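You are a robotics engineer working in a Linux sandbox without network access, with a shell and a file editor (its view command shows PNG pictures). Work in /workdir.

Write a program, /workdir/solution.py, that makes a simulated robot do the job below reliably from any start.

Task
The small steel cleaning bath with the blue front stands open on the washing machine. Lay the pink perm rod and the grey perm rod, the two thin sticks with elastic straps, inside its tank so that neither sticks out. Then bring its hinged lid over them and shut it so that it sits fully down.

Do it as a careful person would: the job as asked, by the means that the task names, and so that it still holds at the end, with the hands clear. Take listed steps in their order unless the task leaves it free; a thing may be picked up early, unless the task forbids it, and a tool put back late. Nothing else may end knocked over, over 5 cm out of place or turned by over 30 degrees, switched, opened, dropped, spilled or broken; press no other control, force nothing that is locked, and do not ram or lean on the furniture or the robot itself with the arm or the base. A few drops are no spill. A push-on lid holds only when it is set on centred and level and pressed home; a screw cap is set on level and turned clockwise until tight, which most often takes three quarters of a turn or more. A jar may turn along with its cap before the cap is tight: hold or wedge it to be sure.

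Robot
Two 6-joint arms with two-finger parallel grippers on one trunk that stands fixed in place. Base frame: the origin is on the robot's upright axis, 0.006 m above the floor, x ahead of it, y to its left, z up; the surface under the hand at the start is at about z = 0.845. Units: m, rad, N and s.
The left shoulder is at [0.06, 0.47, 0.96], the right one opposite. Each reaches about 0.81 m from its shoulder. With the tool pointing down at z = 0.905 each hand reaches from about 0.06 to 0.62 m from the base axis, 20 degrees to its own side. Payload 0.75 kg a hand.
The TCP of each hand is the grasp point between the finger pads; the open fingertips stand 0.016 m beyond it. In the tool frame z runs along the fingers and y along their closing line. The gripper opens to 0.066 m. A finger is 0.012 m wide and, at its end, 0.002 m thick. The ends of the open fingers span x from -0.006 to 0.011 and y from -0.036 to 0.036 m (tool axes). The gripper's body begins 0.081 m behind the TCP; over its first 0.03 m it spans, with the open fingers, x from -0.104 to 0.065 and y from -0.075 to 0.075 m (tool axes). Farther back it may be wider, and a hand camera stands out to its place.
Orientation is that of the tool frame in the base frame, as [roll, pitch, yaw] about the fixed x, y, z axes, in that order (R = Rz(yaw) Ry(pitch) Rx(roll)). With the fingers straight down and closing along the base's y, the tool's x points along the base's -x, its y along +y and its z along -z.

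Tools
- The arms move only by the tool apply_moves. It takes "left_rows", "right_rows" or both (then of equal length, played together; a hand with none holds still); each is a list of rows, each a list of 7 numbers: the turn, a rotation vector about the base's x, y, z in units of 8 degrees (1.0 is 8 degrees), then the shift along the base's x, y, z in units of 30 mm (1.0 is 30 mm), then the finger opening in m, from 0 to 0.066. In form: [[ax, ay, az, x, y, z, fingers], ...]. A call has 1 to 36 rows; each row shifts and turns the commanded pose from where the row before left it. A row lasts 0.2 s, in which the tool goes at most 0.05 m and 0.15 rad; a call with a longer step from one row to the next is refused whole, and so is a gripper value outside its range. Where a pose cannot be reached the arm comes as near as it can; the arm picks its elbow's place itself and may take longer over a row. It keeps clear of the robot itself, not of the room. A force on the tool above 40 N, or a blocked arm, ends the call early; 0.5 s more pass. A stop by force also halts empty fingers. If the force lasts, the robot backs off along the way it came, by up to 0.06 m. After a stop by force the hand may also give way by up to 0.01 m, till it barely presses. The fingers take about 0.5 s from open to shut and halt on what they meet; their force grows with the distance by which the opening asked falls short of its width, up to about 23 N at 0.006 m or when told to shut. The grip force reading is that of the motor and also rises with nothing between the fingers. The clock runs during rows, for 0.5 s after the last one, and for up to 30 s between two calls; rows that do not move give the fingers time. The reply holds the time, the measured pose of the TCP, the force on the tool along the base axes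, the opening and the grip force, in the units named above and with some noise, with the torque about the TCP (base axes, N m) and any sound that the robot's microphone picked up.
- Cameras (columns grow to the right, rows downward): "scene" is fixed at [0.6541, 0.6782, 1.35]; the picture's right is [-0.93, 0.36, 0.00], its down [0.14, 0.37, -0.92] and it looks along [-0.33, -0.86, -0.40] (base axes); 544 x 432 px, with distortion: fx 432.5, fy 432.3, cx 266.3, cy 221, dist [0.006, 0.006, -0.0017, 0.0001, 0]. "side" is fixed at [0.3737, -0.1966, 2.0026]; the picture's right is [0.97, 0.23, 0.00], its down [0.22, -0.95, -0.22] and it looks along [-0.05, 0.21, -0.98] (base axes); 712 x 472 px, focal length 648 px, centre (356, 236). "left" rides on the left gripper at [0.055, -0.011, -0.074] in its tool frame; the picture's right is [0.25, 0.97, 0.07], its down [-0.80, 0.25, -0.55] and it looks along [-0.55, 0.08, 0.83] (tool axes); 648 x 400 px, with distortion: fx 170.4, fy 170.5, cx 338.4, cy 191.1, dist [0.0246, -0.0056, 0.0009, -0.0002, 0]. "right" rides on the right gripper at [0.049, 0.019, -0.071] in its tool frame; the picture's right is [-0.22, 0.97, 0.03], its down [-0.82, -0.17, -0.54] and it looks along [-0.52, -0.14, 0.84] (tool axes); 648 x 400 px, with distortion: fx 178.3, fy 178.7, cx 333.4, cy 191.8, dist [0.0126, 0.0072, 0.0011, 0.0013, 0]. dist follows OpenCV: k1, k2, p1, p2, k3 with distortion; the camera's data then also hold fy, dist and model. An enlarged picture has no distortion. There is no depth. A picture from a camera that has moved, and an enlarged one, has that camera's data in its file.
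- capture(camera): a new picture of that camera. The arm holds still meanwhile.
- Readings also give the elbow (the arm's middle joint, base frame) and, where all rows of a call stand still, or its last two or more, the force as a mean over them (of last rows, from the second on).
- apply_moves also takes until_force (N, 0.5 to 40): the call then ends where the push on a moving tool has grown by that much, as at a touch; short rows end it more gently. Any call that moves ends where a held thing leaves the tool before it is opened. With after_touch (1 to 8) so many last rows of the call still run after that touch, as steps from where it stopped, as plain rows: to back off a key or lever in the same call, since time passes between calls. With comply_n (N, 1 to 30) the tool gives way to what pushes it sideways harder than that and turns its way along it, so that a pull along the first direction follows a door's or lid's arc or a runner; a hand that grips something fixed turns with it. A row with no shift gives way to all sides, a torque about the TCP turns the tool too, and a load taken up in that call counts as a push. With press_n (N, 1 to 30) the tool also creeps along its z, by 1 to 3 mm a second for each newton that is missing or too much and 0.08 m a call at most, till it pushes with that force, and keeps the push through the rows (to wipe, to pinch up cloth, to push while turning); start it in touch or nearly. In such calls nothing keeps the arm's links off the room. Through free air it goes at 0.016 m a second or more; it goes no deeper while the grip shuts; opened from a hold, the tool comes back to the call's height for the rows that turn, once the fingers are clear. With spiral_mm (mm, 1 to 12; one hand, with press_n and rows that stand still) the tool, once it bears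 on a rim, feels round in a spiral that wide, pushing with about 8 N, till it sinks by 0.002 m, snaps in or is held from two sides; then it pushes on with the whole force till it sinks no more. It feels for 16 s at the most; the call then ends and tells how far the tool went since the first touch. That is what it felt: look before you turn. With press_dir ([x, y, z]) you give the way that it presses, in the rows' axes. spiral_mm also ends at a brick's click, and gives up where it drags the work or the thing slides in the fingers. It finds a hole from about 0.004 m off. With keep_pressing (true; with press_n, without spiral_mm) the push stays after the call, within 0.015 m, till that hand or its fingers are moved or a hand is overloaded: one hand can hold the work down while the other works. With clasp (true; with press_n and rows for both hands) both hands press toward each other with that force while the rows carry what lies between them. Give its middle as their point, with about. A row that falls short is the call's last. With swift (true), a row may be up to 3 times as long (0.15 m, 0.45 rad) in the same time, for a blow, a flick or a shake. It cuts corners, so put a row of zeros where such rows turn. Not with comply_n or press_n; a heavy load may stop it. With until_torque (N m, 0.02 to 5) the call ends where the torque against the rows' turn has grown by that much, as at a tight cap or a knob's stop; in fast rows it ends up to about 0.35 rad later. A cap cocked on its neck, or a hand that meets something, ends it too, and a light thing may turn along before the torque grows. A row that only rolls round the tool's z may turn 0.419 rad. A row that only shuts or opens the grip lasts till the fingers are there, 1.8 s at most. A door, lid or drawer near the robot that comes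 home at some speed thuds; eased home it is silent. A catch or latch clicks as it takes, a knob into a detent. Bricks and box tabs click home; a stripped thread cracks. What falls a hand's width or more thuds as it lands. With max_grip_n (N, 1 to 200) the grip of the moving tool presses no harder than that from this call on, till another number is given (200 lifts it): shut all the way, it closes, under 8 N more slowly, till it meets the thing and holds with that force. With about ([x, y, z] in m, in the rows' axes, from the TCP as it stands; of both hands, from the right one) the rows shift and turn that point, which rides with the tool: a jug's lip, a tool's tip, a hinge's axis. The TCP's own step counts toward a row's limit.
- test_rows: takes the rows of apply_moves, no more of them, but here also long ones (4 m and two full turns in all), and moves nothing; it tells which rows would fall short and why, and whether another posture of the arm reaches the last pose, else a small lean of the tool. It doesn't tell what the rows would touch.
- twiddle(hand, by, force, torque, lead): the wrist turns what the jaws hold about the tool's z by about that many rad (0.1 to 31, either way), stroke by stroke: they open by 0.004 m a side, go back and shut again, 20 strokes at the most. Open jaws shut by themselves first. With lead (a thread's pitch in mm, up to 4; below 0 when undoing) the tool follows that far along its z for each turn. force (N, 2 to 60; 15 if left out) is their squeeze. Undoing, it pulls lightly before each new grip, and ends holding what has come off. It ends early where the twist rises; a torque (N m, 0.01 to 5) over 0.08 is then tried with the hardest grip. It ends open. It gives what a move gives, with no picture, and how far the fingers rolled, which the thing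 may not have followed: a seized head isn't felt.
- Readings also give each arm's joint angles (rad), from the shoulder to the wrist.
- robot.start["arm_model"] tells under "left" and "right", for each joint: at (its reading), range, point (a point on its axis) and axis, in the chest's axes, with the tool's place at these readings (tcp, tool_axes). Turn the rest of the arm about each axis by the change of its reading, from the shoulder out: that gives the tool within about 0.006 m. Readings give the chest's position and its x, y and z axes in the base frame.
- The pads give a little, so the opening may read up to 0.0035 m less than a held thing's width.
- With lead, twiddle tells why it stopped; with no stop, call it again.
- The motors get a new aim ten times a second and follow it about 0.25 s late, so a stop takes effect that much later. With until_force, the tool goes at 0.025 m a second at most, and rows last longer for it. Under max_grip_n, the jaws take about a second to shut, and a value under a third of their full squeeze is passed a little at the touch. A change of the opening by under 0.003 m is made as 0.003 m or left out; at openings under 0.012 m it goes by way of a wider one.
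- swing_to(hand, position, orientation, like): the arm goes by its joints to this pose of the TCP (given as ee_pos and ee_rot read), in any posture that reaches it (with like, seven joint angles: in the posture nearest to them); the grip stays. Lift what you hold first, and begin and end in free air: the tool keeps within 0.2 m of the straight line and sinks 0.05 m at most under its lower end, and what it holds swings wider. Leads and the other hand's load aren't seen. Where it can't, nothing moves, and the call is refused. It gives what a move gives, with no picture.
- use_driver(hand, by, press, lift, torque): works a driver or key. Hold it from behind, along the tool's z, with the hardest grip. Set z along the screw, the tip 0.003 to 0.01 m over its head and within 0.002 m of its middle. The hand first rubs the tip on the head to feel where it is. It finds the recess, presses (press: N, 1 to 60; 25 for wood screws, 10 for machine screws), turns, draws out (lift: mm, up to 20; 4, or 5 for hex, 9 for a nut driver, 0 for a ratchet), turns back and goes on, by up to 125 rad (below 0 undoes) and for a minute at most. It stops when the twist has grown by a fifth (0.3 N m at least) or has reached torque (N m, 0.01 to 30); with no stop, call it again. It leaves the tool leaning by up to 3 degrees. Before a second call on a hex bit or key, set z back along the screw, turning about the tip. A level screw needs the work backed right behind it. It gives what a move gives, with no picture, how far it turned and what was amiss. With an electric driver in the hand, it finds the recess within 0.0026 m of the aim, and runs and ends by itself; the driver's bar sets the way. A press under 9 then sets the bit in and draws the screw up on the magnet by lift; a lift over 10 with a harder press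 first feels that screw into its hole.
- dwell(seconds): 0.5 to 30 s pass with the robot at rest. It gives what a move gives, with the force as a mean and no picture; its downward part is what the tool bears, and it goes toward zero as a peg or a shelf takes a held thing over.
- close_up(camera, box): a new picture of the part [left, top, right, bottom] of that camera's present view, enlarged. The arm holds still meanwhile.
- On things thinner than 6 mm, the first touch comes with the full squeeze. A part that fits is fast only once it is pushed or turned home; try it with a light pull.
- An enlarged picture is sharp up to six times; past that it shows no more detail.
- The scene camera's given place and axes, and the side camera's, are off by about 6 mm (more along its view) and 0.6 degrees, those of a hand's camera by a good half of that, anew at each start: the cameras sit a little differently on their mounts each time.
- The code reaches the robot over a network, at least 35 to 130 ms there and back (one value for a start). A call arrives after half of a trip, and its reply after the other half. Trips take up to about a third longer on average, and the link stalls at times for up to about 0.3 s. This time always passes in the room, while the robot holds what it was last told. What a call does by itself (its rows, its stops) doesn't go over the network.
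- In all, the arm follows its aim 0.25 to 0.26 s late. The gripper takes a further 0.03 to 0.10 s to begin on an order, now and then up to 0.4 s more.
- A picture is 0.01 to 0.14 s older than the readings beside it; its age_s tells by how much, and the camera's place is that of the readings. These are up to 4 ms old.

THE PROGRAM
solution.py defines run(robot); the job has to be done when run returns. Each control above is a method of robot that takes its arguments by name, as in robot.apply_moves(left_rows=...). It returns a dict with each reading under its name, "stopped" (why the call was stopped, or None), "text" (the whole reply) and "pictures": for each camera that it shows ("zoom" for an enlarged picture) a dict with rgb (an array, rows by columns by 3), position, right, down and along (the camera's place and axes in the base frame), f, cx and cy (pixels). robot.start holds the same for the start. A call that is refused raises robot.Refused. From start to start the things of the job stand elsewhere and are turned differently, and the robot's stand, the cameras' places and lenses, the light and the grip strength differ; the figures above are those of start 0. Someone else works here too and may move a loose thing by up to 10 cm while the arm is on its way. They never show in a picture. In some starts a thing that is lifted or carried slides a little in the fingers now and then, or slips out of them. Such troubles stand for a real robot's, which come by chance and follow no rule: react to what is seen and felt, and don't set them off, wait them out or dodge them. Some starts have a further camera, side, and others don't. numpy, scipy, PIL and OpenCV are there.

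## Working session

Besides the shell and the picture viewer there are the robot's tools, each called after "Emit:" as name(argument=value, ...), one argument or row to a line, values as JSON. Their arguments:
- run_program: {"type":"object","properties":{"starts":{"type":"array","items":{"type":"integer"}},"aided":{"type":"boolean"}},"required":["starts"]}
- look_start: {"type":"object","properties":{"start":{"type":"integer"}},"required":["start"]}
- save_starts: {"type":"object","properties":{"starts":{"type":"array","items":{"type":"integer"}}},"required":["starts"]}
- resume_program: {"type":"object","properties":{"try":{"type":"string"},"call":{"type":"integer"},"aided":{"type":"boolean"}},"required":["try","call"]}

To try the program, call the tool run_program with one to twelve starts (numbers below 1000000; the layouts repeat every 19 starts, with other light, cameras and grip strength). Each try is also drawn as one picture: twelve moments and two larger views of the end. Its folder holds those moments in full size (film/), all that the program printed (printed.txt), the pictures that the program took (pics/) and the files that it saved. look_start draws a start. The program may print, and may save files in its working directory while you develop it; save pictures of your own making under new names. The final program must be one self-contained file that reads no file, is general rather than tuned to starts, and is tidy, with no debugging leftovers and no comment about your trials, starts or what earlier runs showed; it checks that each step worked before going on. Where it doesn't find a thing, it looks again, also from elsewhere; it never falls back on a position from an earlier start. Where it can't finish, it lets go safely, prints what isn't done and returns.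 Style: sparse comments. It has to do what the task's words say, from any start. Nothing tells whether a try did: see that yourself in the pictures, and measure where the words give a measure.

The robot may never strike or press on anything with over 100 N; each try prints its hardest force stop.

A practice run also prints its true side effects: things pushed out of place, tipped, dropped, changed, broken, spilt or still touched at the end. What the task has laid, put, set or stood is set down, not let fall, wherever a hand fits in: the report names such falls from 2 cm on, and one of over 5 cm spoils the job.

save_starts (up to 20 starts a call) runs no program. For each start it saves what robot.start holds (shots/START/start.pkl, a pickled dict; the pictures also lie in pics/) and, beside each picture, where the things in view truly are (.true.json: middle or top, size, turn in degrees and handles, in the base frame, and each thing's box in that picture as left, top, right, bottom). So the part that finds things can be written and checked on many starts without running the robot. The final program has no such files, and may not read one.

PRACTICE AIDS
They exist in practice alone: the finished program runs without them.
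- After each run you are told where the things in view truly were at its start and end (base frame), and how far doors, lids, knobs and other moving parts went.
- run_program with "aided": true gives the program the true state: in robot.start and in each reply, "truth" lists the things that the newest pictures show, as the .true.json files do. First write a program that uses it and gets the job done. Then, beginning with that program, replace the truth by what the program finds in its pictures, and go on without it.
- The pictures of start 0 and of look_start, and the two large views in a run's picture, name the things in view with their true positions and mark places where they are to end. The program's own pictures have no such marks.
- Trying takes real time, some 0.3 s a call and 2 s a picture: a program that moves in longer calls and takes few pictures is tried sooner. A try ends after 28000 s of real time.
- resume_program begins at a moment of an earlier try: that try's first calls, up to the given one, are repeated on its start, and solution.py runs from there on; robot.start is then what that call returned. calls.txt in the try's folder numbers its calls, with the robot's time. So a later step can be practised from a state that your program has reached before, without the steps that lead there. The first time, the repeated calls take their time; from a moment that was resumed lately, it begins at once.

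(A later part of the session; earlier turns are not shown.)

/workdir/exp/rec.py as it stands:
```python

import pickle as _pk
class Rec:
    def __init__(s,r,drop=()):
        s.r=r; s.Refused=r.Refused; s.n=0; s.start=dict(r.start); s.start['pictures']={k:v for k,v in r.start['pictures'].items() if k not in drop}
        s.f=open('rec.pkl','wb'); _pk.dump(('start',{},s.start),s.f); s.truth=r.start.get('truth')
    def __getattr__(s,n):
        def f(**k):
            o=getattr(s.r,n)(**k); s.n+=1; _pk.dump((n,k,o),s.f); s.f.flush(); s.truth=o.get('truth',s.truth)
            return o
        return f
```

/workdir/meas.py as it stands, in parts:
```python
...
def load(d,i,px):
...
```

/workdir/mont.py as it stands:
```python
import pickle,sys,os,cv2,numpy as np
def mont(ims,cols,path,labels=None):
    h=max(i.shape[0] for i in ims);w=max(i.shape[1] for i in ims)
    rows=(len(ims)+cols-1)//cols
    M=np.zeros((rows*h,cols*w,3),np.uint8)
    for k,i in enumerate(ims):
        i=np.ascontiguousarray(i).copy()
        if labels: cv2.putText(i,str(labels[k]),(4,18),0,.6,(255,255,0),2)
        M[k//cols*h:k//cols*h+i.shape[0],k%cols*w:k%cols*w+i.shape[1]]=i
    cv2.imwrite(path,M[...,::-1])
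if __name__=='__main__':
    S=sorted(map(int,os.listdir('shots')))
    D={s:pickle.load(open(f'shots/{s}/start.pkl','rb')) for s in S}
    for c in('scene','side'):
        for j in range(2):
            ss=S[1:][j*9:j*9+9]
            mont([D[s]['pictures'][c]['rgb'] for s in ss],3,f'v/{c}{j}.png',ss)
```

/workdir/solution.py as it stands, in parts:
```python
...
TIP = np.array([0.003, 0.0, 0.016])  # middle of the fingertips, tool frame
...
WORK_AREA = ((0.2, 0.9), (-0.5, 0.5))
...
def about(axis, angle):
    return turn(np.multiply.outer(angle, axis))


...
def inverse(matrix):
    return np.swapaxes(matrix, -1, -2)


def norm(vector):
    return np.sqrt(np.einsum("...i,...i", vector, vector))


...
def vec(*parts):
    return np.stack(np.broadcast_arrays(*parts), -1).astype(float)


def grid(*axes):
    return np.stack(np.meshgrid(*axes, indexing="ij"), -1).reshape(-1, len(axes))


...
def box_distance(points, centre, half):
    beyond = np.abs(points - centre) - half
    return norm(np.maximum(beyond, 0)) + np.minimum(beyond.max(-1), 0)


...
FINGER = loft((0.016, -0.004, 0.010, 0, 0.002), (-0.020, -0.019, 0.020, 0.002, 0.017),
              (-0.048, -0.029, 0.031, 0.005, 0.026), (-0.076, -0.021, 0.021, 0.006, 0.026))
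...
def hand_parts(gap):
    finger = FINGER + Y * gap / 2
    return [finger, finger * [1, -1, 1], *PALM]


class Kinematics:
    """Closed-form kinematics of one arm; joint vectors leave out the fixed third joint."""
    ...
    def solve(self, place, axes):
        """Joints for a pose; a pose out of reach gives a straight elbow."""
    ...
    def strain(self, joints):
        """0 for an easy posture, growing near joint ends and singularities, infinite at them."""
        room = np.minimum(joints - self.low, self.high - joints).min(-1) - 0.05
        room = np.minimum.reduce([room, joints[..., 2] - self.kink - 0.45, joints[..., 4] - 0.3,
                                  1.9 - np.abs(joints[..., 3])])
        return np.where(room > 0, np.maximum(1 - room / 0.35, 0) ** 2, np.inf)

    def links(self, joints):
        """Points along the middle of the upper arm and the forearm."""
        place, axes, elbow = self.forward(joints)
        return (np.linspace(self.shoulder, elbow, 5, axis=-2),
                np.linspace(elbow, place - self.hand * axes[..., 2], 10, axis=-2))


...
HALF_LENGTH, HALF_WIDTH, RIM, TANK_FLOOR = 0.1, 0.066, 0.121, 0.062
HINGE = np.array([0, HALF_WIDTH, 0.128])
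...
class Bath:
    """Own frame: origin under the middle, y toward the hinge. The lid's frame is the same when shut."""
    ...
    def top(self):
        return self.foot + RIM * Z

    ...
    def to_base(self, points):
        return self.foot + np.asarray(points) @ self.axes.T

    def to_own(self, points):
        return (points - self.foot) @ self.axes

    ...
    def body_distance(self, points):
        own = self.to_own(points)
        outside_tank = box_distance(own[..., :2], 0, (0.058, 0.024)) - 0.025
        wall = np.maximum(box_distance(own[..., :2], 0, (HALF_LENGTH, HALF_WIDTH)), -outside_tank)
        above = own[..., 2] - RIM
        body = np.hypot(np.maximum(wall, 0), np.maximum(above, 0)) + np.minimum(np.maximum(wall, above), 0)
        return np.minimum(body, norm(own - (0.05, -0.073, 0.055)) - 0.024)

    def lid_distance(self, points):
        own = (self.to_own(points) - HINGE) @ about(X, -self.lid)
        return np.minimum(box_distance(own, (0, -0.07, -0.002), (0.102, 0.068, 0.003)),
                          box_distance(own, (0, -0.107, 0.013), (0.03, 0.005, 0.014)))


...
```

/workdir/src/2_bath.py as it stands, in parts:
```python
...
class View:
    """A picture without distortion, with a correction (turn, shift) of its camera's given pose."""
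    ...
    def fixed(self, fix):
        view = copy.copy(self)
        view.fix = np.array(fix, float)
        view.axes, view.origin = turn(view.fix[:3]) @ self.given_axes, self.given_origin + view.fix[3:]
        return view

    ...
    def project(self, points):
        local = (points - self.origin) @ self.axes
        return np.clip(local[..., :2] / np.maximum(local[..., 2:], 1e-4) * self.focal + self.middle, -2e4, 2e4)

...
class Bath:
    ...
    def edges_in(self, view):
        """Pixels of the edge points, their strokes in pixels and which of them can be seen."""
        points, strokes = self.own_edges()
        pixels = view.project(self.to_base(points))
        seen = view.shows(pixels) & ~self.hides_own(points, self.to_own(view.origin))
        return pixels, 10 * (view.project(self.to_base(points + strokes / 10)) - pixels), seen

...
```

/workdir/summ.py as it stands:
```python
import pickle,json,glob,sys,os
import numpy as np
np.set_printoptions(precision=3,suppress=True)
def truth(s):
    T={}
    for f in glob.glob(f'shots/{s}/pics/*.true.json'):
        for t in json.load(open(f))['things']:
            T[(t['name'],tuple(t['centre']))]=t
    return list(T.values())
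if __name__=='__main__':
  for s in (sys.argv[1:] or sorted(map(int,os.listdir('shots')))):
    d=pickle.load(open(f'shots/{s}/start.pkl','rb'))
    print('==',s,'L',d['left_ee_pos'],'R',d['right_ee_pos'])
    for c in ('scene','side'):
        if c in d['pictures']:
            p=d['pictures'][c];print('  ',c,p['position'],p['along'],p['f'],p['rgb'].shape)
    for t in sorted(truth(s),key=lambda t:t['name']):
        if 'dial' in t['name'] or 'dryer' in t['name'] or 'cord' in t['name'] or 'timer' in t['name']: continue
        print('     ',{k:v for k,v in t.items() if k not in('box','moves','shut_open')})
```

```bash
cd /workdir; for d in $(ls -d runs/* | tail -2); do echo $d; cat $d/log.txt; done; ls -la $d
```

```text
runs/007_start1
left [ 0.82 -0.43  1.36  0.1   1.47 -0.1 ] m0.77 1.72 rot base [-4.8  1.4 -0.7] tool [ 3.4 -3.1 -2. ] cam [-8. -1. 15.] tip [-10.  -4.  19.] tool [-11. -11. -16.]
left [ 1.13 -0.45  1.4  -0.11  1.48 -1.35] m0.72 1.56 rot base [-5.4  2.  -0.5] tool [-2.9 -4.2 -2.7] cam [-13.  -1.  -5.] tip [-16.  -5.   4.] tool [-16.  -2.  -6.]
left [ 0.7  -0.59  1.59  0.16  1.41  1.29] m0.72 3.20 rot base [-5.7  0.5  0.1] tool [ 4.5  2.3 -2.6] cam [-10.   2.  11.] tip [-10.  -6.  11.] tool [11. -8. -9.]
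left [ 0.76 -0.48  1.96  0.17  0.87  1.26] m0.73 2.87 rot base [-5.8  0.5  1.5] tool [ 4.5  1.2 -3.9] cam [-10.   3.  17.] tip [-10.  -2.  18.] tool [  8. -11. -16.]
left [ 0.86 -0.34  1.73  0.1   0.96 -0.12] m0.73 1.63 rot base [-5.1  1.8  1.2] tool [ 2.2 -3.1 -4. ] cam [-12.  -2.  16.] tip [-11.  -2.  20.] tool [-11. -11. -17.]
left [ 1.42 -0.08  1.48 -0.69  1.35  1.07] m0.70 2.64 rot base [-4.3  3.7 -1.2] tool [ 4.6  2.  -3. ] cam [-15.  -0.   6.] tip [-17.  -5.   2.] tool [  9. -10. -11.]
left [ 0.41  0.05  1.32  0.73  1.44 -1.12] m0.75 1.14 rot base [-5.5  0.2  2.7] tool [-1.7 -5.5 -2. ] cam [-4.  6.  7.] tip [ 0.  5. 16.] tool [ -8.  -0. -15.]
left [ 0.88  0.08  1.15  0.06  1.38 -0.07] m0.74 1.96 rot base [-5.2  1.7  0.6] tool [ 3.5 -3.2 -2.7] cam [-9. -1. 12.] tip [-10.  -5.  16.] tool [ -6. -11. -14.]
left [ 1.06 -0.11  1.51 -0.07  1.25 -2.47] m0.72 1.95 rot base [-6.9  1.7  0.6] tool [-6.1  1.6 -3.2] cam [-9.  8. -4.] tip [-11.  -3.   2.] tool [-8.  8. -4.]
left [ 0.81 -0.43  1.38  0.12  1.47 -0.12] m0.79 1.74 rot base [-5.8  1.  -0.7] tool [ 3.6 -4.2 -2.2] cam [-10.   2.   8.] tip [-11.  -1.  14.] tool [ -5. -10. -14.]
right [ 0.89 -0.36  1.36  0.06  1.41 -0.08] m0.64 2.75 rot base [-3.7 -4.3  1.7] tool [ 3.   0.7 -5.1] cam [ 6.  2. -2.] tip [ 7.  2. -1.] tool [-3. -5.  5.]
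right [ 0.87 -0.49  1.55  0.07  1.36  1.4 ] m0.69 3.49 rot base [-3.8 -4.7  1.8] tool [ 0.7 -3.2 -5.3] cam [-5.  2. -2.] tip [ 1. -0.  2.] tool [-1.  2. -2.]
right [ 1.08 -0.39  1.38 -0.05  1.42 -1.42] m0.78 3.68 rot base [-2.9 -5.3  1.6] tool [ 0.7  3.4 -5.2] cam [0. 4. 6.] tip [3. 1. 3.] tool [ 1. -4. -0.]
right [ 1.08 -0.27  1.7  -0.07  0.92 -1.4 ] m0.69 2.70 rot base [-3.3 -5.5  2.9] tool [ 0.4  2.4 -6.6] cam [2. 6. 8.] tip [3. 4. 4.] tool [-0. -6.  1.]
right [ 0.92 -0.25  1.7   0.06  0.9  -0.09] m0.66 2.64 rot base [-3.9 -5.   3. ] tool [ 2.3  0.5 -6.6] cam [ 5.  1. -4.] tip [ 4.  2. -3.] tool [-1. -2.  5.]
right [ 0.48  0.13  1.26  0.71  1.38 -1.1 ] m0.77 2.29 rot base [-3.4 -3.9  2.9] tool [ 0.7  3.5 -4.7] cam [ 8.  3. -4.] tip [ 6.  1. -8.] tool [ 5. -6.  7.]
right [ 1.44  0.05  1.39 -0.7   1.34  1.08] m0.73 2.67 rot base [-3.  -5.3  3.2] tool [ 1.2 -3.8 -5.6] cam [-3. -1. -3.] tip [-1.  3.  5.] tool [-4.  3. -3.]
right [ 0.94  0.17  1.07  0.02  1.36 -0.04] m0.65 2.40 rot base [-2.9 -5.   2.3] tool [ 3.7 -0.4 -5. ] cam [-2. -1. -1.] tip [ 1. -1.  2.] tool [-1. -1. -2.]
right [ 0.99 -0.02  1.44 -0.01  1.22  2.61] m0.72 2.49 rot base [-3.7 -4.6  3.3] tool [-2.8 -2.2 -5.7] cam [-8. 10. -0.] tip [0. 4. 1.] tool [4. 0. 1.]
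right [ 0.89 -0.36  1.37  0.07  1.41 -0.08] m0.69 2.91 rot base [-3.7 -4.3  1.8] tool [ 3.   0.7 -5.1] cam [ 6.  1. -1.] tip [ 7.  1. -0.] tool [-3. -5.  3.]
runs/007_start12
left [ 0.68 -0.59  1.46  0.12  1.55 -0.13] m0.82 1.86 rot base [-1.5  2.7  0.1] tool [ 2.1  0.7 -2.1] cam [-3.  7. 10.] tip [-5.  6.  8.] tool [  1.   0. -11.]
left [ 1.09 -0.61  1.48 -0.15  1.56 -1.31] m0.78 1.75 rot base [-0.5  3.4  0.2] tool [ 1.9 -1.9 -2.1] cam [0. 6. 9.] tip [-3.  6.  9.] tool [  1.   2. -11.]
left [ 0.48 -0.73  1.64  0.24  1.52  1.2 ] m0.79 2.41 rot base [-1.8  2.6 -0.2] tool [-0.2  2.5 -2. ] cam [-1.  9.  9.] tip [-4.  6.  6.] tool [-1.  1. -9.]
left [ 0.63 -0.65  2.06  0.18  0.95  1.24] m0.73 2.17 rot base [-2.2  3.4  0.6] tool [-0.4  2.4 -3.3] cam [ 2. 10.  9.] tip [-3.  8.  5.] tool [-3.  2. -9.]
left [ 0.75 -0.52  1.87  0.1   1.   -0.13] m0.79 1.65 rot base [-1.9  2.8  1.5] tool [ 1.2  0.4 -3.5] cam [-8.  6.  8.] tip [-7.  7.  6.] tool [  2.  -1. -11.]
left [ 1.44 -0.24  1.64 -0.74  1.4   1.17] m0.82 1.56 rot base [-0.8  3.2  2.6] tool [-0.8  2.8 -3. ] cam [-0.  6.  7.] tip [-1. 10.  2.] tool [ 2. 10. -4.]
left [ 0.22 -0.11  1.52  0.75  1.47 -1.2 ] m0.79 1.36 rot base [-2.9  1.5  0.3] tool [ 1.1 -2.7 -1.4] cam [-1.  7.  2.] tip [-1.  6.  6.] tool [-1. -0. -8.]
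left [ 0.78 -0.1   1.4   0.06  1.33 -0.07] m0.80 1.86 rot base [-1.3  2.2  1.8] tool [ 1.3  0.4 -2.9] cam [-5.  5.  8.] tip [-5.  6.  7.] tool [  3.  -0. -10.]
left [ 0.98 -0.28  1.66 -0.07  1.27 -2.46] m0.82 1.73 rot base [0.3 2.8 1.4] tool [ 0.2 -2.3 -2.1] cam [-2.  3.  8.] tip [-6.  3.  9.] tool [ -3.   1. -11.]
left [ 0.66 -0.59  1.47  0.14  1.53 -0.14] m0.83 1.86 rot base [-1.4  2.8  0.1] tool [ 2.1  0.7 -2.1] cam [-4.  7. 11.] tip [-5.  6.  9.] tool [  0.  -0. -12.]
right [ 1.   -0.2   1.18  0.03  1.4  -0.03] m0.83 3.00 rot base [ 0.1  1.6 -1. ] tool [-0.3  0.7  1.8] cam [-3. -3.  7.] tip [-3. -4.  5.] tool [ 0.  1. -7.]
right [ 0.96 -0.26  1.35  0.04  1.34  1.42] m0.79 3.51 rot base [ 0.2  2.4 -0.8] tool [1.  1.2 2.1] cam [-6. -5.  4.] tip [-8. -6.  1.] tool [ 5. -6. -7.]
right [ 1.11 -0.23  1.25 -0.04  1.38 -1.44] m0.83 2.99 rot base [ 0.9  1.9 -1.2] tool [-0.2 -0.7  2.3] cam [-4.  1.  5.] tip [-4.  2.  7.] tool [-5. -4. -5.]
right [ 1.11 -0.09  1.54 -0.06  0.9  -1.41] m0.83 2.57 rot base [ 1.   1.6 -1.8] tool [ 0.1 -0.1  2.6] cam [-4. -1.  6.] tip [-3.  0.  8.] tool [-3. -4. -6.]
right [ 1.01 -0.05  1.47  0.02  0.92 -0.04] m0.81 2.48 rot base [ 0.4  1.7 -2.3] tool [0.5 0.5 2.8] cam [-4. -3.  6.] tip [-2. -5.  5.] tool [ 0. -1. -7.]
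right [ 0.61  0.33  0.97  0.68  1.4  -0.98] m0.74 1.46 rot base [ 0.8  1.9 -1.4] tool [-0.3 -0.9  2.2] cam [2. 1. 5.] tip [3. 1. 6.] tool [-5. -3. -3.]
right [ 1.44  0.3   1.06 -0.67  1.36  0.98] m0.76 2.88 rot base [ 0.4  2.1 -2.3] tool [0.7 1.8 2.4] cam [ 1. -6.  3.] tip [  1. -10.  -0.] tool [ 3. -9. -2.]
right [ 1.03  0.23  1.12 -0.    1.3   2.58] m0.82 2.52 rot base [ 1.6  2.4 -1.2] tool [1.6 1.1 2.4] cam [-4. -7. -1.] tip [-8. -5. -1.] tool [-4. -8. -3.]
right [ 1.   -0.16  1.18  0.03  1.4  -0.03] m0.85 3.11 rot base [ 0.2  1.9 -1.1] tool [-0.6  0.8  2. ] cam [-0. -4.  7.] tip [-0. -4.  5.] tool [-0. -2. -7.]
total 18848
drwxr-xr-x 4 agent agent     4096 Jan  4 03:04 .
drwxr-xr-x 9 agent agent     4096 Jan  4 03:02 ..
-rw-r--r-- 1 agent agent     1273 Jan  1  1970 calls.txt
drwxr-xr-x 2 agent agent     4096 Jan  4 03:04 film
-rw-r--r-- 1 agent agent  1061142 Jan  1  1970 film.png
-rw-r--r-- 1 agent agent     2989 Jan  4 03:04 log.txt
-rw-r--r-- 1 agent agent     7193 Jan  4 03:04 out.pkl
drwxr-xr-x 2 agent agent     4096 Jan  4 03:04 pics
-rw-r--r-- 1 agent agent        0 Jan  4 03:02 printed.txt
-rw-r--r-- 1 agent agent 18169484 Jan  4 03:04 rec.pkl
-rw-r--r-- 1 agent agent    28218 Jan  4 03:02 solution.py
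```

```bash
cd /workdir
cat > src/3_rods.py <<'E'
# ---------------------------------------------------------------- rods and other things on the work top

ROD_HALF, ROD_END, ROD_WAIST, ROD_HEIGHT = 0.0382, 0.0062, 0.0037, 0.0075


@dataclass(frozen=True)
class Rod:
    colour: str
    middle: np.ndarray
    yaw: float
    match: float = 0.0

    @property
    def points(self):
        return rod_points(self.middle, self.yaw)


def heading(yaw):
    return vec(np.cos(yaw), np.sin(yaw), 0)


def rod_points(middle, yaw):
    return middle[..., None, :] + np.linspace(-ROD_HALF, ROD_HALF, 9)[:, None] * heading(yaw)[..., None, :]


E
mv src/4_move.py src/5_move.py
cat > src/4_plan.py <<'E'
# ---------------------------------------------------------------- planning

GRASP_HOVER, TANK_HOVER = 0.045, 0.085
RELEASE_GAP = 0.02
FINGER_POINTS = 2 * len(FINGER)


def hand_points(place, axes, gap):
    return place[..., None, :] + np.vstack(hand_parts(gap)) @ inverse(axes)


def crowding(clearance, least, plenty):
    """0 with plenty of room, 1 at the least room that will do, infinite below that."""
    return np.where(clearance < least, np.inf, np.clip((plenty - clearance) / (plenty - least), 0, 1) ** 2)


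def cloud_distance(cloud, points, limit=0.03):
    return np.minimum(cKDTree(cloud).query(points, distance_upper_bound=limit)[0], limit)


@dataclass
class Scene:
    """What stands on the work top. Cord and plug are a cloud of points."""
    bath: Bath
    mugs: np.ndarray
    cord: np.ndarray

    def surroundings_distance(self, points):
        distance = WORK_AREA[0][1] - 0.06 - points[..., 0]
        for foot in self.mugs:
            beyond = vec(norm((points - foot)[..., :2]) - 0.045, points[..., 2] - foot[2] - 0.1)
            distance = np.minimum(distance, norm(np.maximum(beyond, 0)) + np.minimum(beyond.max(-1), 0))
        return distance

    def distance(self, points):
        return np.minimum.reduce([self.bath.body_distance(points), self.bath.lid_distance(points),
                                  self.surroundings_distance(points)])


def posture_cost(arm, scene, place, axes, lifts):
    """Strain and the forearm's lack of room, at their worst over poses raised by lifts."""
    joints = arm.model.solve(*arm.as_read(place + np.multiply.outer(lifts, Z)[:, None], axes))
    room = scene.distance(arm.model.links(joints)[1]).min(-1)
    return (arm.model.strain(joints) + crowding(room, 0.05, 0.075)).max(0)


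def reach_cost(arm, scene, place, axes, gap, hover):
    """Cost of coming straight down from a hover to each of the true poses."""
    cost = posture_cost(arm, scene, place, axes, [0, hover])
    for batch in np.array_split(np.flatnonzero(np.isfinite(cost)), 20):
        points = hand_points(place[batch], axes[batch], gap)
        room = np.minimum.reduce([scene.distance(points).min(-1),
                                  scene.bath.lid_distance(points + hover / 2 * Z).min(-1),
                                  scene.bath.lid_distance(points + hover * Z).min(-1),
                                  points[:, FINGER_POINTS:, 2].min(-1) - scene.bath.z])
        cost[batch] += 3 * crowding(room, 0.004, 0.022)
    return cost


def holding_pose(middle, yaw, pitch, lean, offset):
    """The tool's pose on a lying rod, its fingertips level with the rod's underside.

    pitch tips the tool along the rod, lean tips it across, offset is the grip's way from the middle."""
    axes = about(Z, yaw) @ about(X, lean) @ about(Y, np.pi + pitch)
    depth = (ROD_HEIGHT - 0.006 * np.abs(np.sin(pitch))) / -axes[..., 2, 2]
    return middle + offset[..., None] * heading(yaw) + depth[..., None] * axes[..., 2] - axes @ TIP, axes


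@dataclass(frozen=True)
class Hold:
    """A way to have a lying rod between the fingers."""
    cost: float
    rod: Rod
    pitch: float
    lean: float
    offset: float
    gap: float

    @property
    def pose(self):
        return holding_pose(self.rod.middle, *map(np.asarray, (self.rod.yaw, self.pitch, self.lean, self.offset)))


def cord_cost(cord, place, axes, gap):
    """Price of brushing the cord or the plug, and a far higher one of catching them in the grip."""
    if not len(cord):
        return np.zeros(len(place))
    brushed = np.maximum(1 - cloud_distance(cord, hand_points(place, axes, gap)) / 0.012, 0)
    local = (cord - place[:, None]) @ axes
    caught = box_distance(local, (0.003, 0, -0.01), (0.012, gap / 2 - 0.004, 0.03)).min(-1)
    return 2 * brushed.max(-1) + 0.05 * brushed.sum(-1) + 8 * np.clip(1 - caught / 0.012, 0, 2) ** 2


def grasps(arm, scene, rod):
    """The best grasp of the rod for each pitch, cheapest first."""
    options = grid([rod.yaw, rod.yaw + np.pi], np.radians(np.arange(-56, 57, 8)),
                   np.radians(np.arange(-32, 33, 8)), [0, -0.013, 0.013, -0.026, 0.026])
    _, pitch, lean, offset = options.T
    place, axes = holding_pose(rod.middle, *options.T)
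    best = {}
    for gap, price in ((0.044, 0.0), (0.028, 0.5)):
        cost = (price + 0.8 * pitch ** 2 + 7 * lean ** 2 + (offset / 0.02) ** 2
                + reach_cost(arm, scene, place, axes, gap, GRASP_HOVER))
        usable = np.flatnonzero(np.isfinite(cost))
        cost[usable] += cord_cost(scene.cord, place[usable], axes[usable], gap)
        for k in usable:
            if pitch[k] not in best or cost[k] < best[pitch[k]].cost:
                best[pitch[k]] = Hold(cost[k], replace(rod, yaw=options[k, 0]), *options[k, 1:], gap)
    return sorted(best.values(), key=lambda hold: hold.cost)


def set_down(arm, scene, grasp, spots, prices, hover):
    """The best way to lay the grasped rod on one of the spots (x, y, z, yaw), or None."""
    index, lean = grid(np.flatnonzero(np.isfinite(prices)), np.radians(np.arange(-40, 41, 8))).T
    index = index.astype(int)
    if not len(index):
        return None
    place, axes = holding_pose(spots[index, :3], spots[index, 3], np.array(grasp.pitch), lean, np.array(grasp.offset))
    cost = prices[index] + (lean - grasp.lean) ** 2 + reach_cost(arm, scene, place, axes, RELEASE_GAP, hover)
    k = cost.argmin()
    rod = Rod(grasp.rod.colour, spots[index[k], :3], spots[index[k], 3])
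    return Hold(cost[k], rod, grasp.pitch, lean[k], grasp.offset, RELEASE_GAP) if np.isfinite(cost[k]) else None


def tank_spots(bath, laid):
    """Spots on the tank's floor and their prices, given the rods that lie there."""
    skews = np.radians(np.arange(-36, 37, 12))
    spots = grid([-0.024, 0, 0.024], [-0.024, -0.012, 0, 0.012, 0.024], [TANK_FLOOR + ROD_HEIGHT],
                 bath.yaw + np.concatenate([skews, skews + np.pi]))
    spots[:, :3] = bath.to_base(spots[:, :3])
    points = rod_points(spots[:, :3], spots[:, 3])
    prices = 2 * crowding(bath.body_distance(points).min(-1), 0.012, 0.03)
    for rod in laid:
        prices += 2 * crowding(cloud_distance(rod.points, points).min(-1), 0, 0.028)
    if not laid:
        prices += 0.5 * crowding(np.abs(bath.to_own(spots[:, :3])[:, 1]), -0.001, 0.024)
    return spots, prices


def cheapest_transfer(arm, scene, holds, spots, prices, hover):
    """(cost, grasp, set-down) of the best pair; the cost is infinite if there is none."""
    best = np.inf, None, None
    for grasp in holds:
        if grasp.cost + prices.min(initial=np.inf) < best[0]:
            drop = set_down(arm, scene, grasp, spots, prices, hover)
            if drop and grasp.cost + drop.cost < best[0]:
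                best = grasp.cost + drop.cost, grasp, drop
    return best


def lid_stroke(arm, scene, across, radius):
    """(cost, true poses) for shut fingertips that push the lid's outside round its hinge."""
    bath = scene.bath
    angles = np.linspace(bath.lid + 0.035 / radius, 0, 10)
    tips = bath.to_base(HINGE + about(X, -angles) @ [across, -radius, 0])
    leans = [(tilt, way) for tilt in np.radians(np.arange(0, 91, 15))
             for way in np.linspace(0, 2 * np.pi, 1 + int(22 * np.sin(tilt)), endpoint=False)]
    pointing = np.array([about(heading(way), tilt) @ about(Y, np.pi) for tilt, way in leans])
    attitudes = (pointing[:, None] @ about(Z, np.radians(np.arange(0, 360, 24)))).reshape(-1, 3, 3)
    stages = []
    for angle, tip in zip(angles, tips):
        now = replace(scene, bath=replace(bath, lid=min(angle, bath.lid)))
        cost = posture_cost(arm, now, tip - attitudes @ TIP, attitudes, [0, 0.05 * (angle == 0)])
        axes, cost = attitudes[np.isfinite(cost)], cost[np.isfinite(cost)]
        points = hand_points(tip - axes @ TIP, axes, 0)
        to_lid = now.bath.lid_distance(points)
        cost += (crowding(to_lid[:, FINGER_POINTS:].min(-1), 0.015, 0.04)
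                 + crowding((to_lid / np.maximum(norm(points - tip), 1e-3))[:, HEEL].min(-1), 0.03, 0.25)
                 + crowding(bath.body_distance(points[:, FINGER_POINTS:]).min(-1), 0.015, 0.04)
                 + crowding(scene.surroundings_distance(points).min(-1), 0.015, 0.04)
                 + crowding(-axes[:, :, 2] @ bath.axes @ about(X, -now.bath.lid)[:, 2], 0.15, 0.6))
        axes, cost = axes[np.isfinite(cost)], cost[np.isfinite(cost)]
        if not len(cost):
            return np.inf, []
        joints, before = arm.model.solve(*arm.as_read(tip - axes @ TIP, axes)), None
        if stages:
            step = norm(joints[:, None] - stages[-1][1])
            total = stages[-1][2] + np.where(step < 0.6, 4 * step ** 2, np.inf)
            cost, before = cost + total.min(1), total.argmin(1)
        stages.append((axes, joints, cost, before))
    k, poses = cost.argmin(), []
    for (axes, _, _, before), tip in zip(reversed(stages), tips[::-1]):
        poses.insert(0, (tip - axes[k] @ TIP, axes[k]))
        k = k if before is None else before[k]
    return cost.min(), poses


HEEL = np.flatnonzero(np.vstack(hand_parts(0))[:FINGER_POINTS, 2] < -0.005)
E
cat > t_plan.py <<'E'
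import time,sys,glob
exec(''.join(open(f).read() for f in sorted(glob.glob('src/[1-4]*.py'))))
from summ import *
def tb(T):
    b=[t for t in T if t['name']=='ultrasonic bath'][0]; l=[t for t in T if t['name']=='ultrasonic bath lid'][0]
    return Bath(*b['centre'][:2],b['centre'][2]-.0612,np.radians(b['yaw']),np.radians(l['now']))
d=pickle.load(open(f'shots/0/start.pkl','rb'))
class A:
    def __init__(s,h): s.name=h; s.model=Kinematics(d['arm_model'][h],d['chest position'])
    def as_read(s,p,R): return p,R
ARMS=[A('left'),A('right')]
def one(s):
    T=truth(s); B=tb(T); sc=Scene(B,np.zeros((0,3)),np.zeros((0,3))); out=f'{s}'; t=time.time()
    for r in sorted([t for t in T if t['name']=='perm rod'],key=lambda t:t['centre'][1]):
        rod=Rod('p',np.array(r['centre']),np.radians(r['yaw'])); out+=' |'
        for a in ARMS:
            G=grasps(a,sc,rod)
            if not G: continue
            c,g,p=cheapest_transfer(a,sc,G,*tank_spots(B,[]),TANK_HOVER)
            out+=f' {a.name[0]} g{G[0].cost:.1f} '+(f'{g.cost:.1f}+{p.cost:.1f} p{np.degrees(g.pitch):.0f} l{np.degrees(g.lean):.0f},{np.degrees(p.lean):.0f}' if g else 'NONE')
    t1=time.time()
    out+=' | lid '+' '.join(f'{lid_stroke(a,sc,u,.11)[0]:.1f}' for a in ARMS for u in(-.068,.068))
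    return out+f' {t1-t:.0f} {time.time()-t1:.0f}s'
if __name__=='__main__':
    from multiprocessing import Pool
    for o in Pool(2).imap(one,sys.argv[1:] or [s for s in range(19) if s!=17]): print(o)
E
export OMP_NUM_THREADS=1 OPENBLAS_NUM_THREADS=1; python3 t_plan.py
```

```text
0 | r g0.4 NONE | l g0.1 NONE | lid 1.0 1.1 1.2 11.3 2 3s
1 | r g0.1 NONE | l g0.0 NONE | lid 3.0 inf inf inf 4 1s
2 | l g3.7 NONE r g0.0 NONE | l g0.5 NONE | lid 1.2 1.4 2.1 inf 2 2s
3 | r g0.0 NONE | l g0.3 NONE | lid 1.1 inf inf inf 2 1s
4 | r g0.4 NONE | l g0.0 NONE | lid inf inf inf inf 2 0s
5 | r g0.0 NONE | l g0.6 NONE | lid 4.7 inf inf 4.7 4 2s
6 | r g0.0 NONE | l g0.0 0.0+2.6 p0 l0,-16 | lid inf inf inf 1.5 4 1s
7 | r g0.0 NONE | l g0.0 NONE r g2.0 NONE | lid inf inf inf inf 4 0s
8 | r g0.2 NONE | l g0.1 NONE | lid inf inf inf 10.0 2 0s
9 | r g0.0 NONE | l g0.0 NONE | lid inf inf inf inf 2 0s
10 | r g0.4 NONE | l g0.7 NONE | lid 0.8 3.7 inf inf 2 1s
11 | r g0.4 NONE | l g0.0 NONE | lid inf inf inf 1.7 2 1s
12 | l g1.5 NONE r g0.0 NONE | l g0.1 NONE | lid 6.4 inf inf inf 4 1s
13 | r g0.0 NONE | l g0.3 NONE | lid 0.9 2.6 inf inf 2 1s
14 | r g0.0 0.0+2.9 p-8 l0,16 | l g0.0 NONE | lid 1.8 2.0 2.9 inf 3 2s
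15 | l g3.5 NONE r g0.0 NONE | l g0.0 0.0+3.6 p8 l0,16 | lid 1.1 1.2 2.2 inf 3 2s
16 | r g0.6 NONE | l g0.0 NONE | lid inf inf inf 3.0 4 1s
18 | l g1.8 NONE r g0.0 NONE | l g0.1 NONE | lid 1.3 1.1 inf inf 3 2s
```

```bash
cd /workdir; python3 -c "
from t_plan import *
T=truth(1);B=tb(T);sc=Scene(B,np.zeros((0,3)),np.zeros((0,3)));a=ARMS[1]
sp,pr=tank_spots(B,[]);print(np.isfinite(pr).sum(),pr.min())
for yaw in(B.yaw,B.yaw+np.pi):
 for pitch in(-.3,0,.3):
  for lean in(-.28,.28):
    p,R=holding_pose(B.to_base([0,0,.0695])[None],*[np.array([x]) for x in(yaw,pitch,lean,0)])
    q=a.model.solve(p,R);q2=a.model.solve(p+.085*Z,R);P=hand_points(p,R,.02)
    print(pitch,lean,q,q2,a.model.strain(q),a.model.strain(q2),B.body_distance(P).min().round(3),B.lid_distance(P).min().round(3),posture_cost(a,sc,p,R,[0,.085]),reach_cost(a,sc,p,R,.02,.085))
print(P.shape)
"
```

```text
162 0.1152000000000001
-0.3 -0.28 [[0.979 1.155 0.196 0.008 2.198 2.388]] [[0.979 1.038 0.196 0.008 2.315 2.39 ]] [inf] [inf] -0.007 -0.003 [inf] [inf]
-0.3 0.28 [[ 1.119  1.131  0.196 -0.416  1.9    2.491]] [[ 1.119  1.003  0.196 -0.437  2.016  2.434]] [inf] [inf] -0.007 0.012 [inf] [inf]
0 -0.28 [[0.912 1.13  0.196 0.218 2.006 2.434]] [[0.912 1.006 0.196 0.233 2.127 2.465]] [inf] [inf] -0.001 -0.004 [inf] [inf]
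0 0.28 [[ 1.061  0.764  0.872 -0.231  1.344  2.543]] [[ 1.061  0.829  0.464 -0.226  1.678  2.466]] [0.126] [inf] -0.001 0.014 [inf] [inf]
0.3 -0.28 [[0.84  0.978 0.494 0.409 1.666 2.371]] [[0.84  0.994 0.196 0.436 1.924 2.49 ]] [inf] [inf] -0.002 -0.003 [inf] [inf]
0.3 0.28 [[ 0.984  0.569  1.246 -0.01   0.918  2.395]] [[ 0.984  0.53   1.028 -0.009  1.177  2.392]] [0.] [0.] -0.002 0.011 [0.] [inf]
-0.3 -0.28 [[ 0.992  0.583  1.217 -0.014  0.934 -0.737]] [[ 0.992  0.548  0.991 -0.012  1.195 -0.741]] [0.] [0.] -0.007 0.012 [0.] [inf]
-0.3 0.28 [[ 0.847  1.039  0.368  0.412  1.722 -0.738]] [[ 0.847  0.993  0.196  0.436  1.921 -0.646]] [inf] [inf] -0.007 -0.003 [inf] [inf]
0 -0.28 [[ 1.067  0.79   0.823 -0.231  1.367 -0.597]] [[ 1.067  0.908  0.31  -0.23   1.752 -0.687]] [0.243] [inf] -0.001 0.014 [inf] [inf]
0 0.28 [[ 0.919  1.131  0.196  0.219  2.003 -0.701]] [[ 0.919  1.009  0.196  0.234  2.123 -0.67 ]] [inf] [inf] -0.001 -0.004 [inf] [inf]
0.3 -0.28 [[ 1.124  1.136  0.196 -0.415  1.897 -0.644]] [[ 1.124  1.009  0.196 -0.436  2.013 -0.701]] [inf] [inf] -0.002 0.011 [inf] [inf]
0.3 0.28 [[ 0.985  1.159  0.196  0.011  2.194 -0.746]] [[ 0.985  1.042  0.196  0.012  2.311 -0.744]] [inf] [inf] -0.002 -0.003 [inf] [inf]
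(1, 452, 3)
```

```bash
cd /workdir
cat > dev.py <<'E'
import time,sys,glob
exec(''.join(open(f).read() for f in sorted(glob.glob('/workdir/src/*.py'))))
from summ import *
from mont import mont
def tb(T):
    b=[t for t in T if t['name']=='ultrasonic bath'][0]; l=[t for t in T if t['name']=='ultrasonic bath lid'][0]
    return Bath(*b['centre'][:2],b['centre'][2]-.0612,np.radians(b['yaw']),np.radians(l['now']))
def load(d):
    f=open(glob.glob(f'/workdir/runs/{d}')[0]+'/rec.pkl','rb'); L=[]
    while True:
        try: L.append(pickle.load(f))
        except EOFError: return L
def rgb(v): return np.clip(np.exp(v.tone)-12,0,255).astype('u1')
def draw(v,b=None,rods=(),pts=None):
    im=rgb(v).copy()
    if b is not None:
        P,S,seen=b.edges_in(v)
        for p in P[seen]: cv2.circle(im,tuple(np.rint(p).astype(int)),1,(0,255,0),-1)
    for r in rods:
        for p in v.project(r.points): cv2.circle(im,tuple(np.rint(p).astype(int)),1,(255,255,0),-1)
    if pts is not None:
        for p in v.project(pts): cv2.circle(im,tuple(np.rint(p).astype(int)),1,(255,0,0),-1)
    return im
def rectv(v,o,a,b,ra,rb,res=.0004,g=.02):
    A=np.arange(*ra,res);B=np.arange(*rb,res)
    im=cv2.remap(rgb(v),v.project(o+A[None,:,None]*a+B[:,None,None]*b).astype('f4'),None,cv2.INTER_CUBIC);o2=im.copy()
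    for t in np.arange(-.4,.4,g):
        i=int(round((t-ra[0])/res));j=int(round((t-rb[0])/res));col=(255,0,0) if abs(t)<1e-6 else (0,255,0)
        cv2.line(o2,(i,0),(i,9999),col);cv2.line(o2,(0,j),(9999,j),col)
    return cv2.addWeighted(im,.8,o2,.2,0)
E
python3 -c "
from dev import *
L=load('007_start12');B=tb(L[0][2]['truth']);O=pickle.load(open('runs/007_start12/out.pkl','rb'))
P=[(k['camera'],o['pictures']['zoom']) for n,k,o in L if n=='close_up'];ims=[]
for i in(7,8,17):
    v=View(*P[i]).fixed(O[i][4]);ims.append(draw(v,B))
for i in(7,8,17):
    v=View(*P[i]).fixed(O[i][4]);ims.append(rectv(v,B.to_base([0,0,.062]),B.axes[:,0],-B.axes[:,1],(-.11,.11),(-.07,.07),.00034))
mont(ims,3,'v/a.png')"
```

```text
(no output)
```

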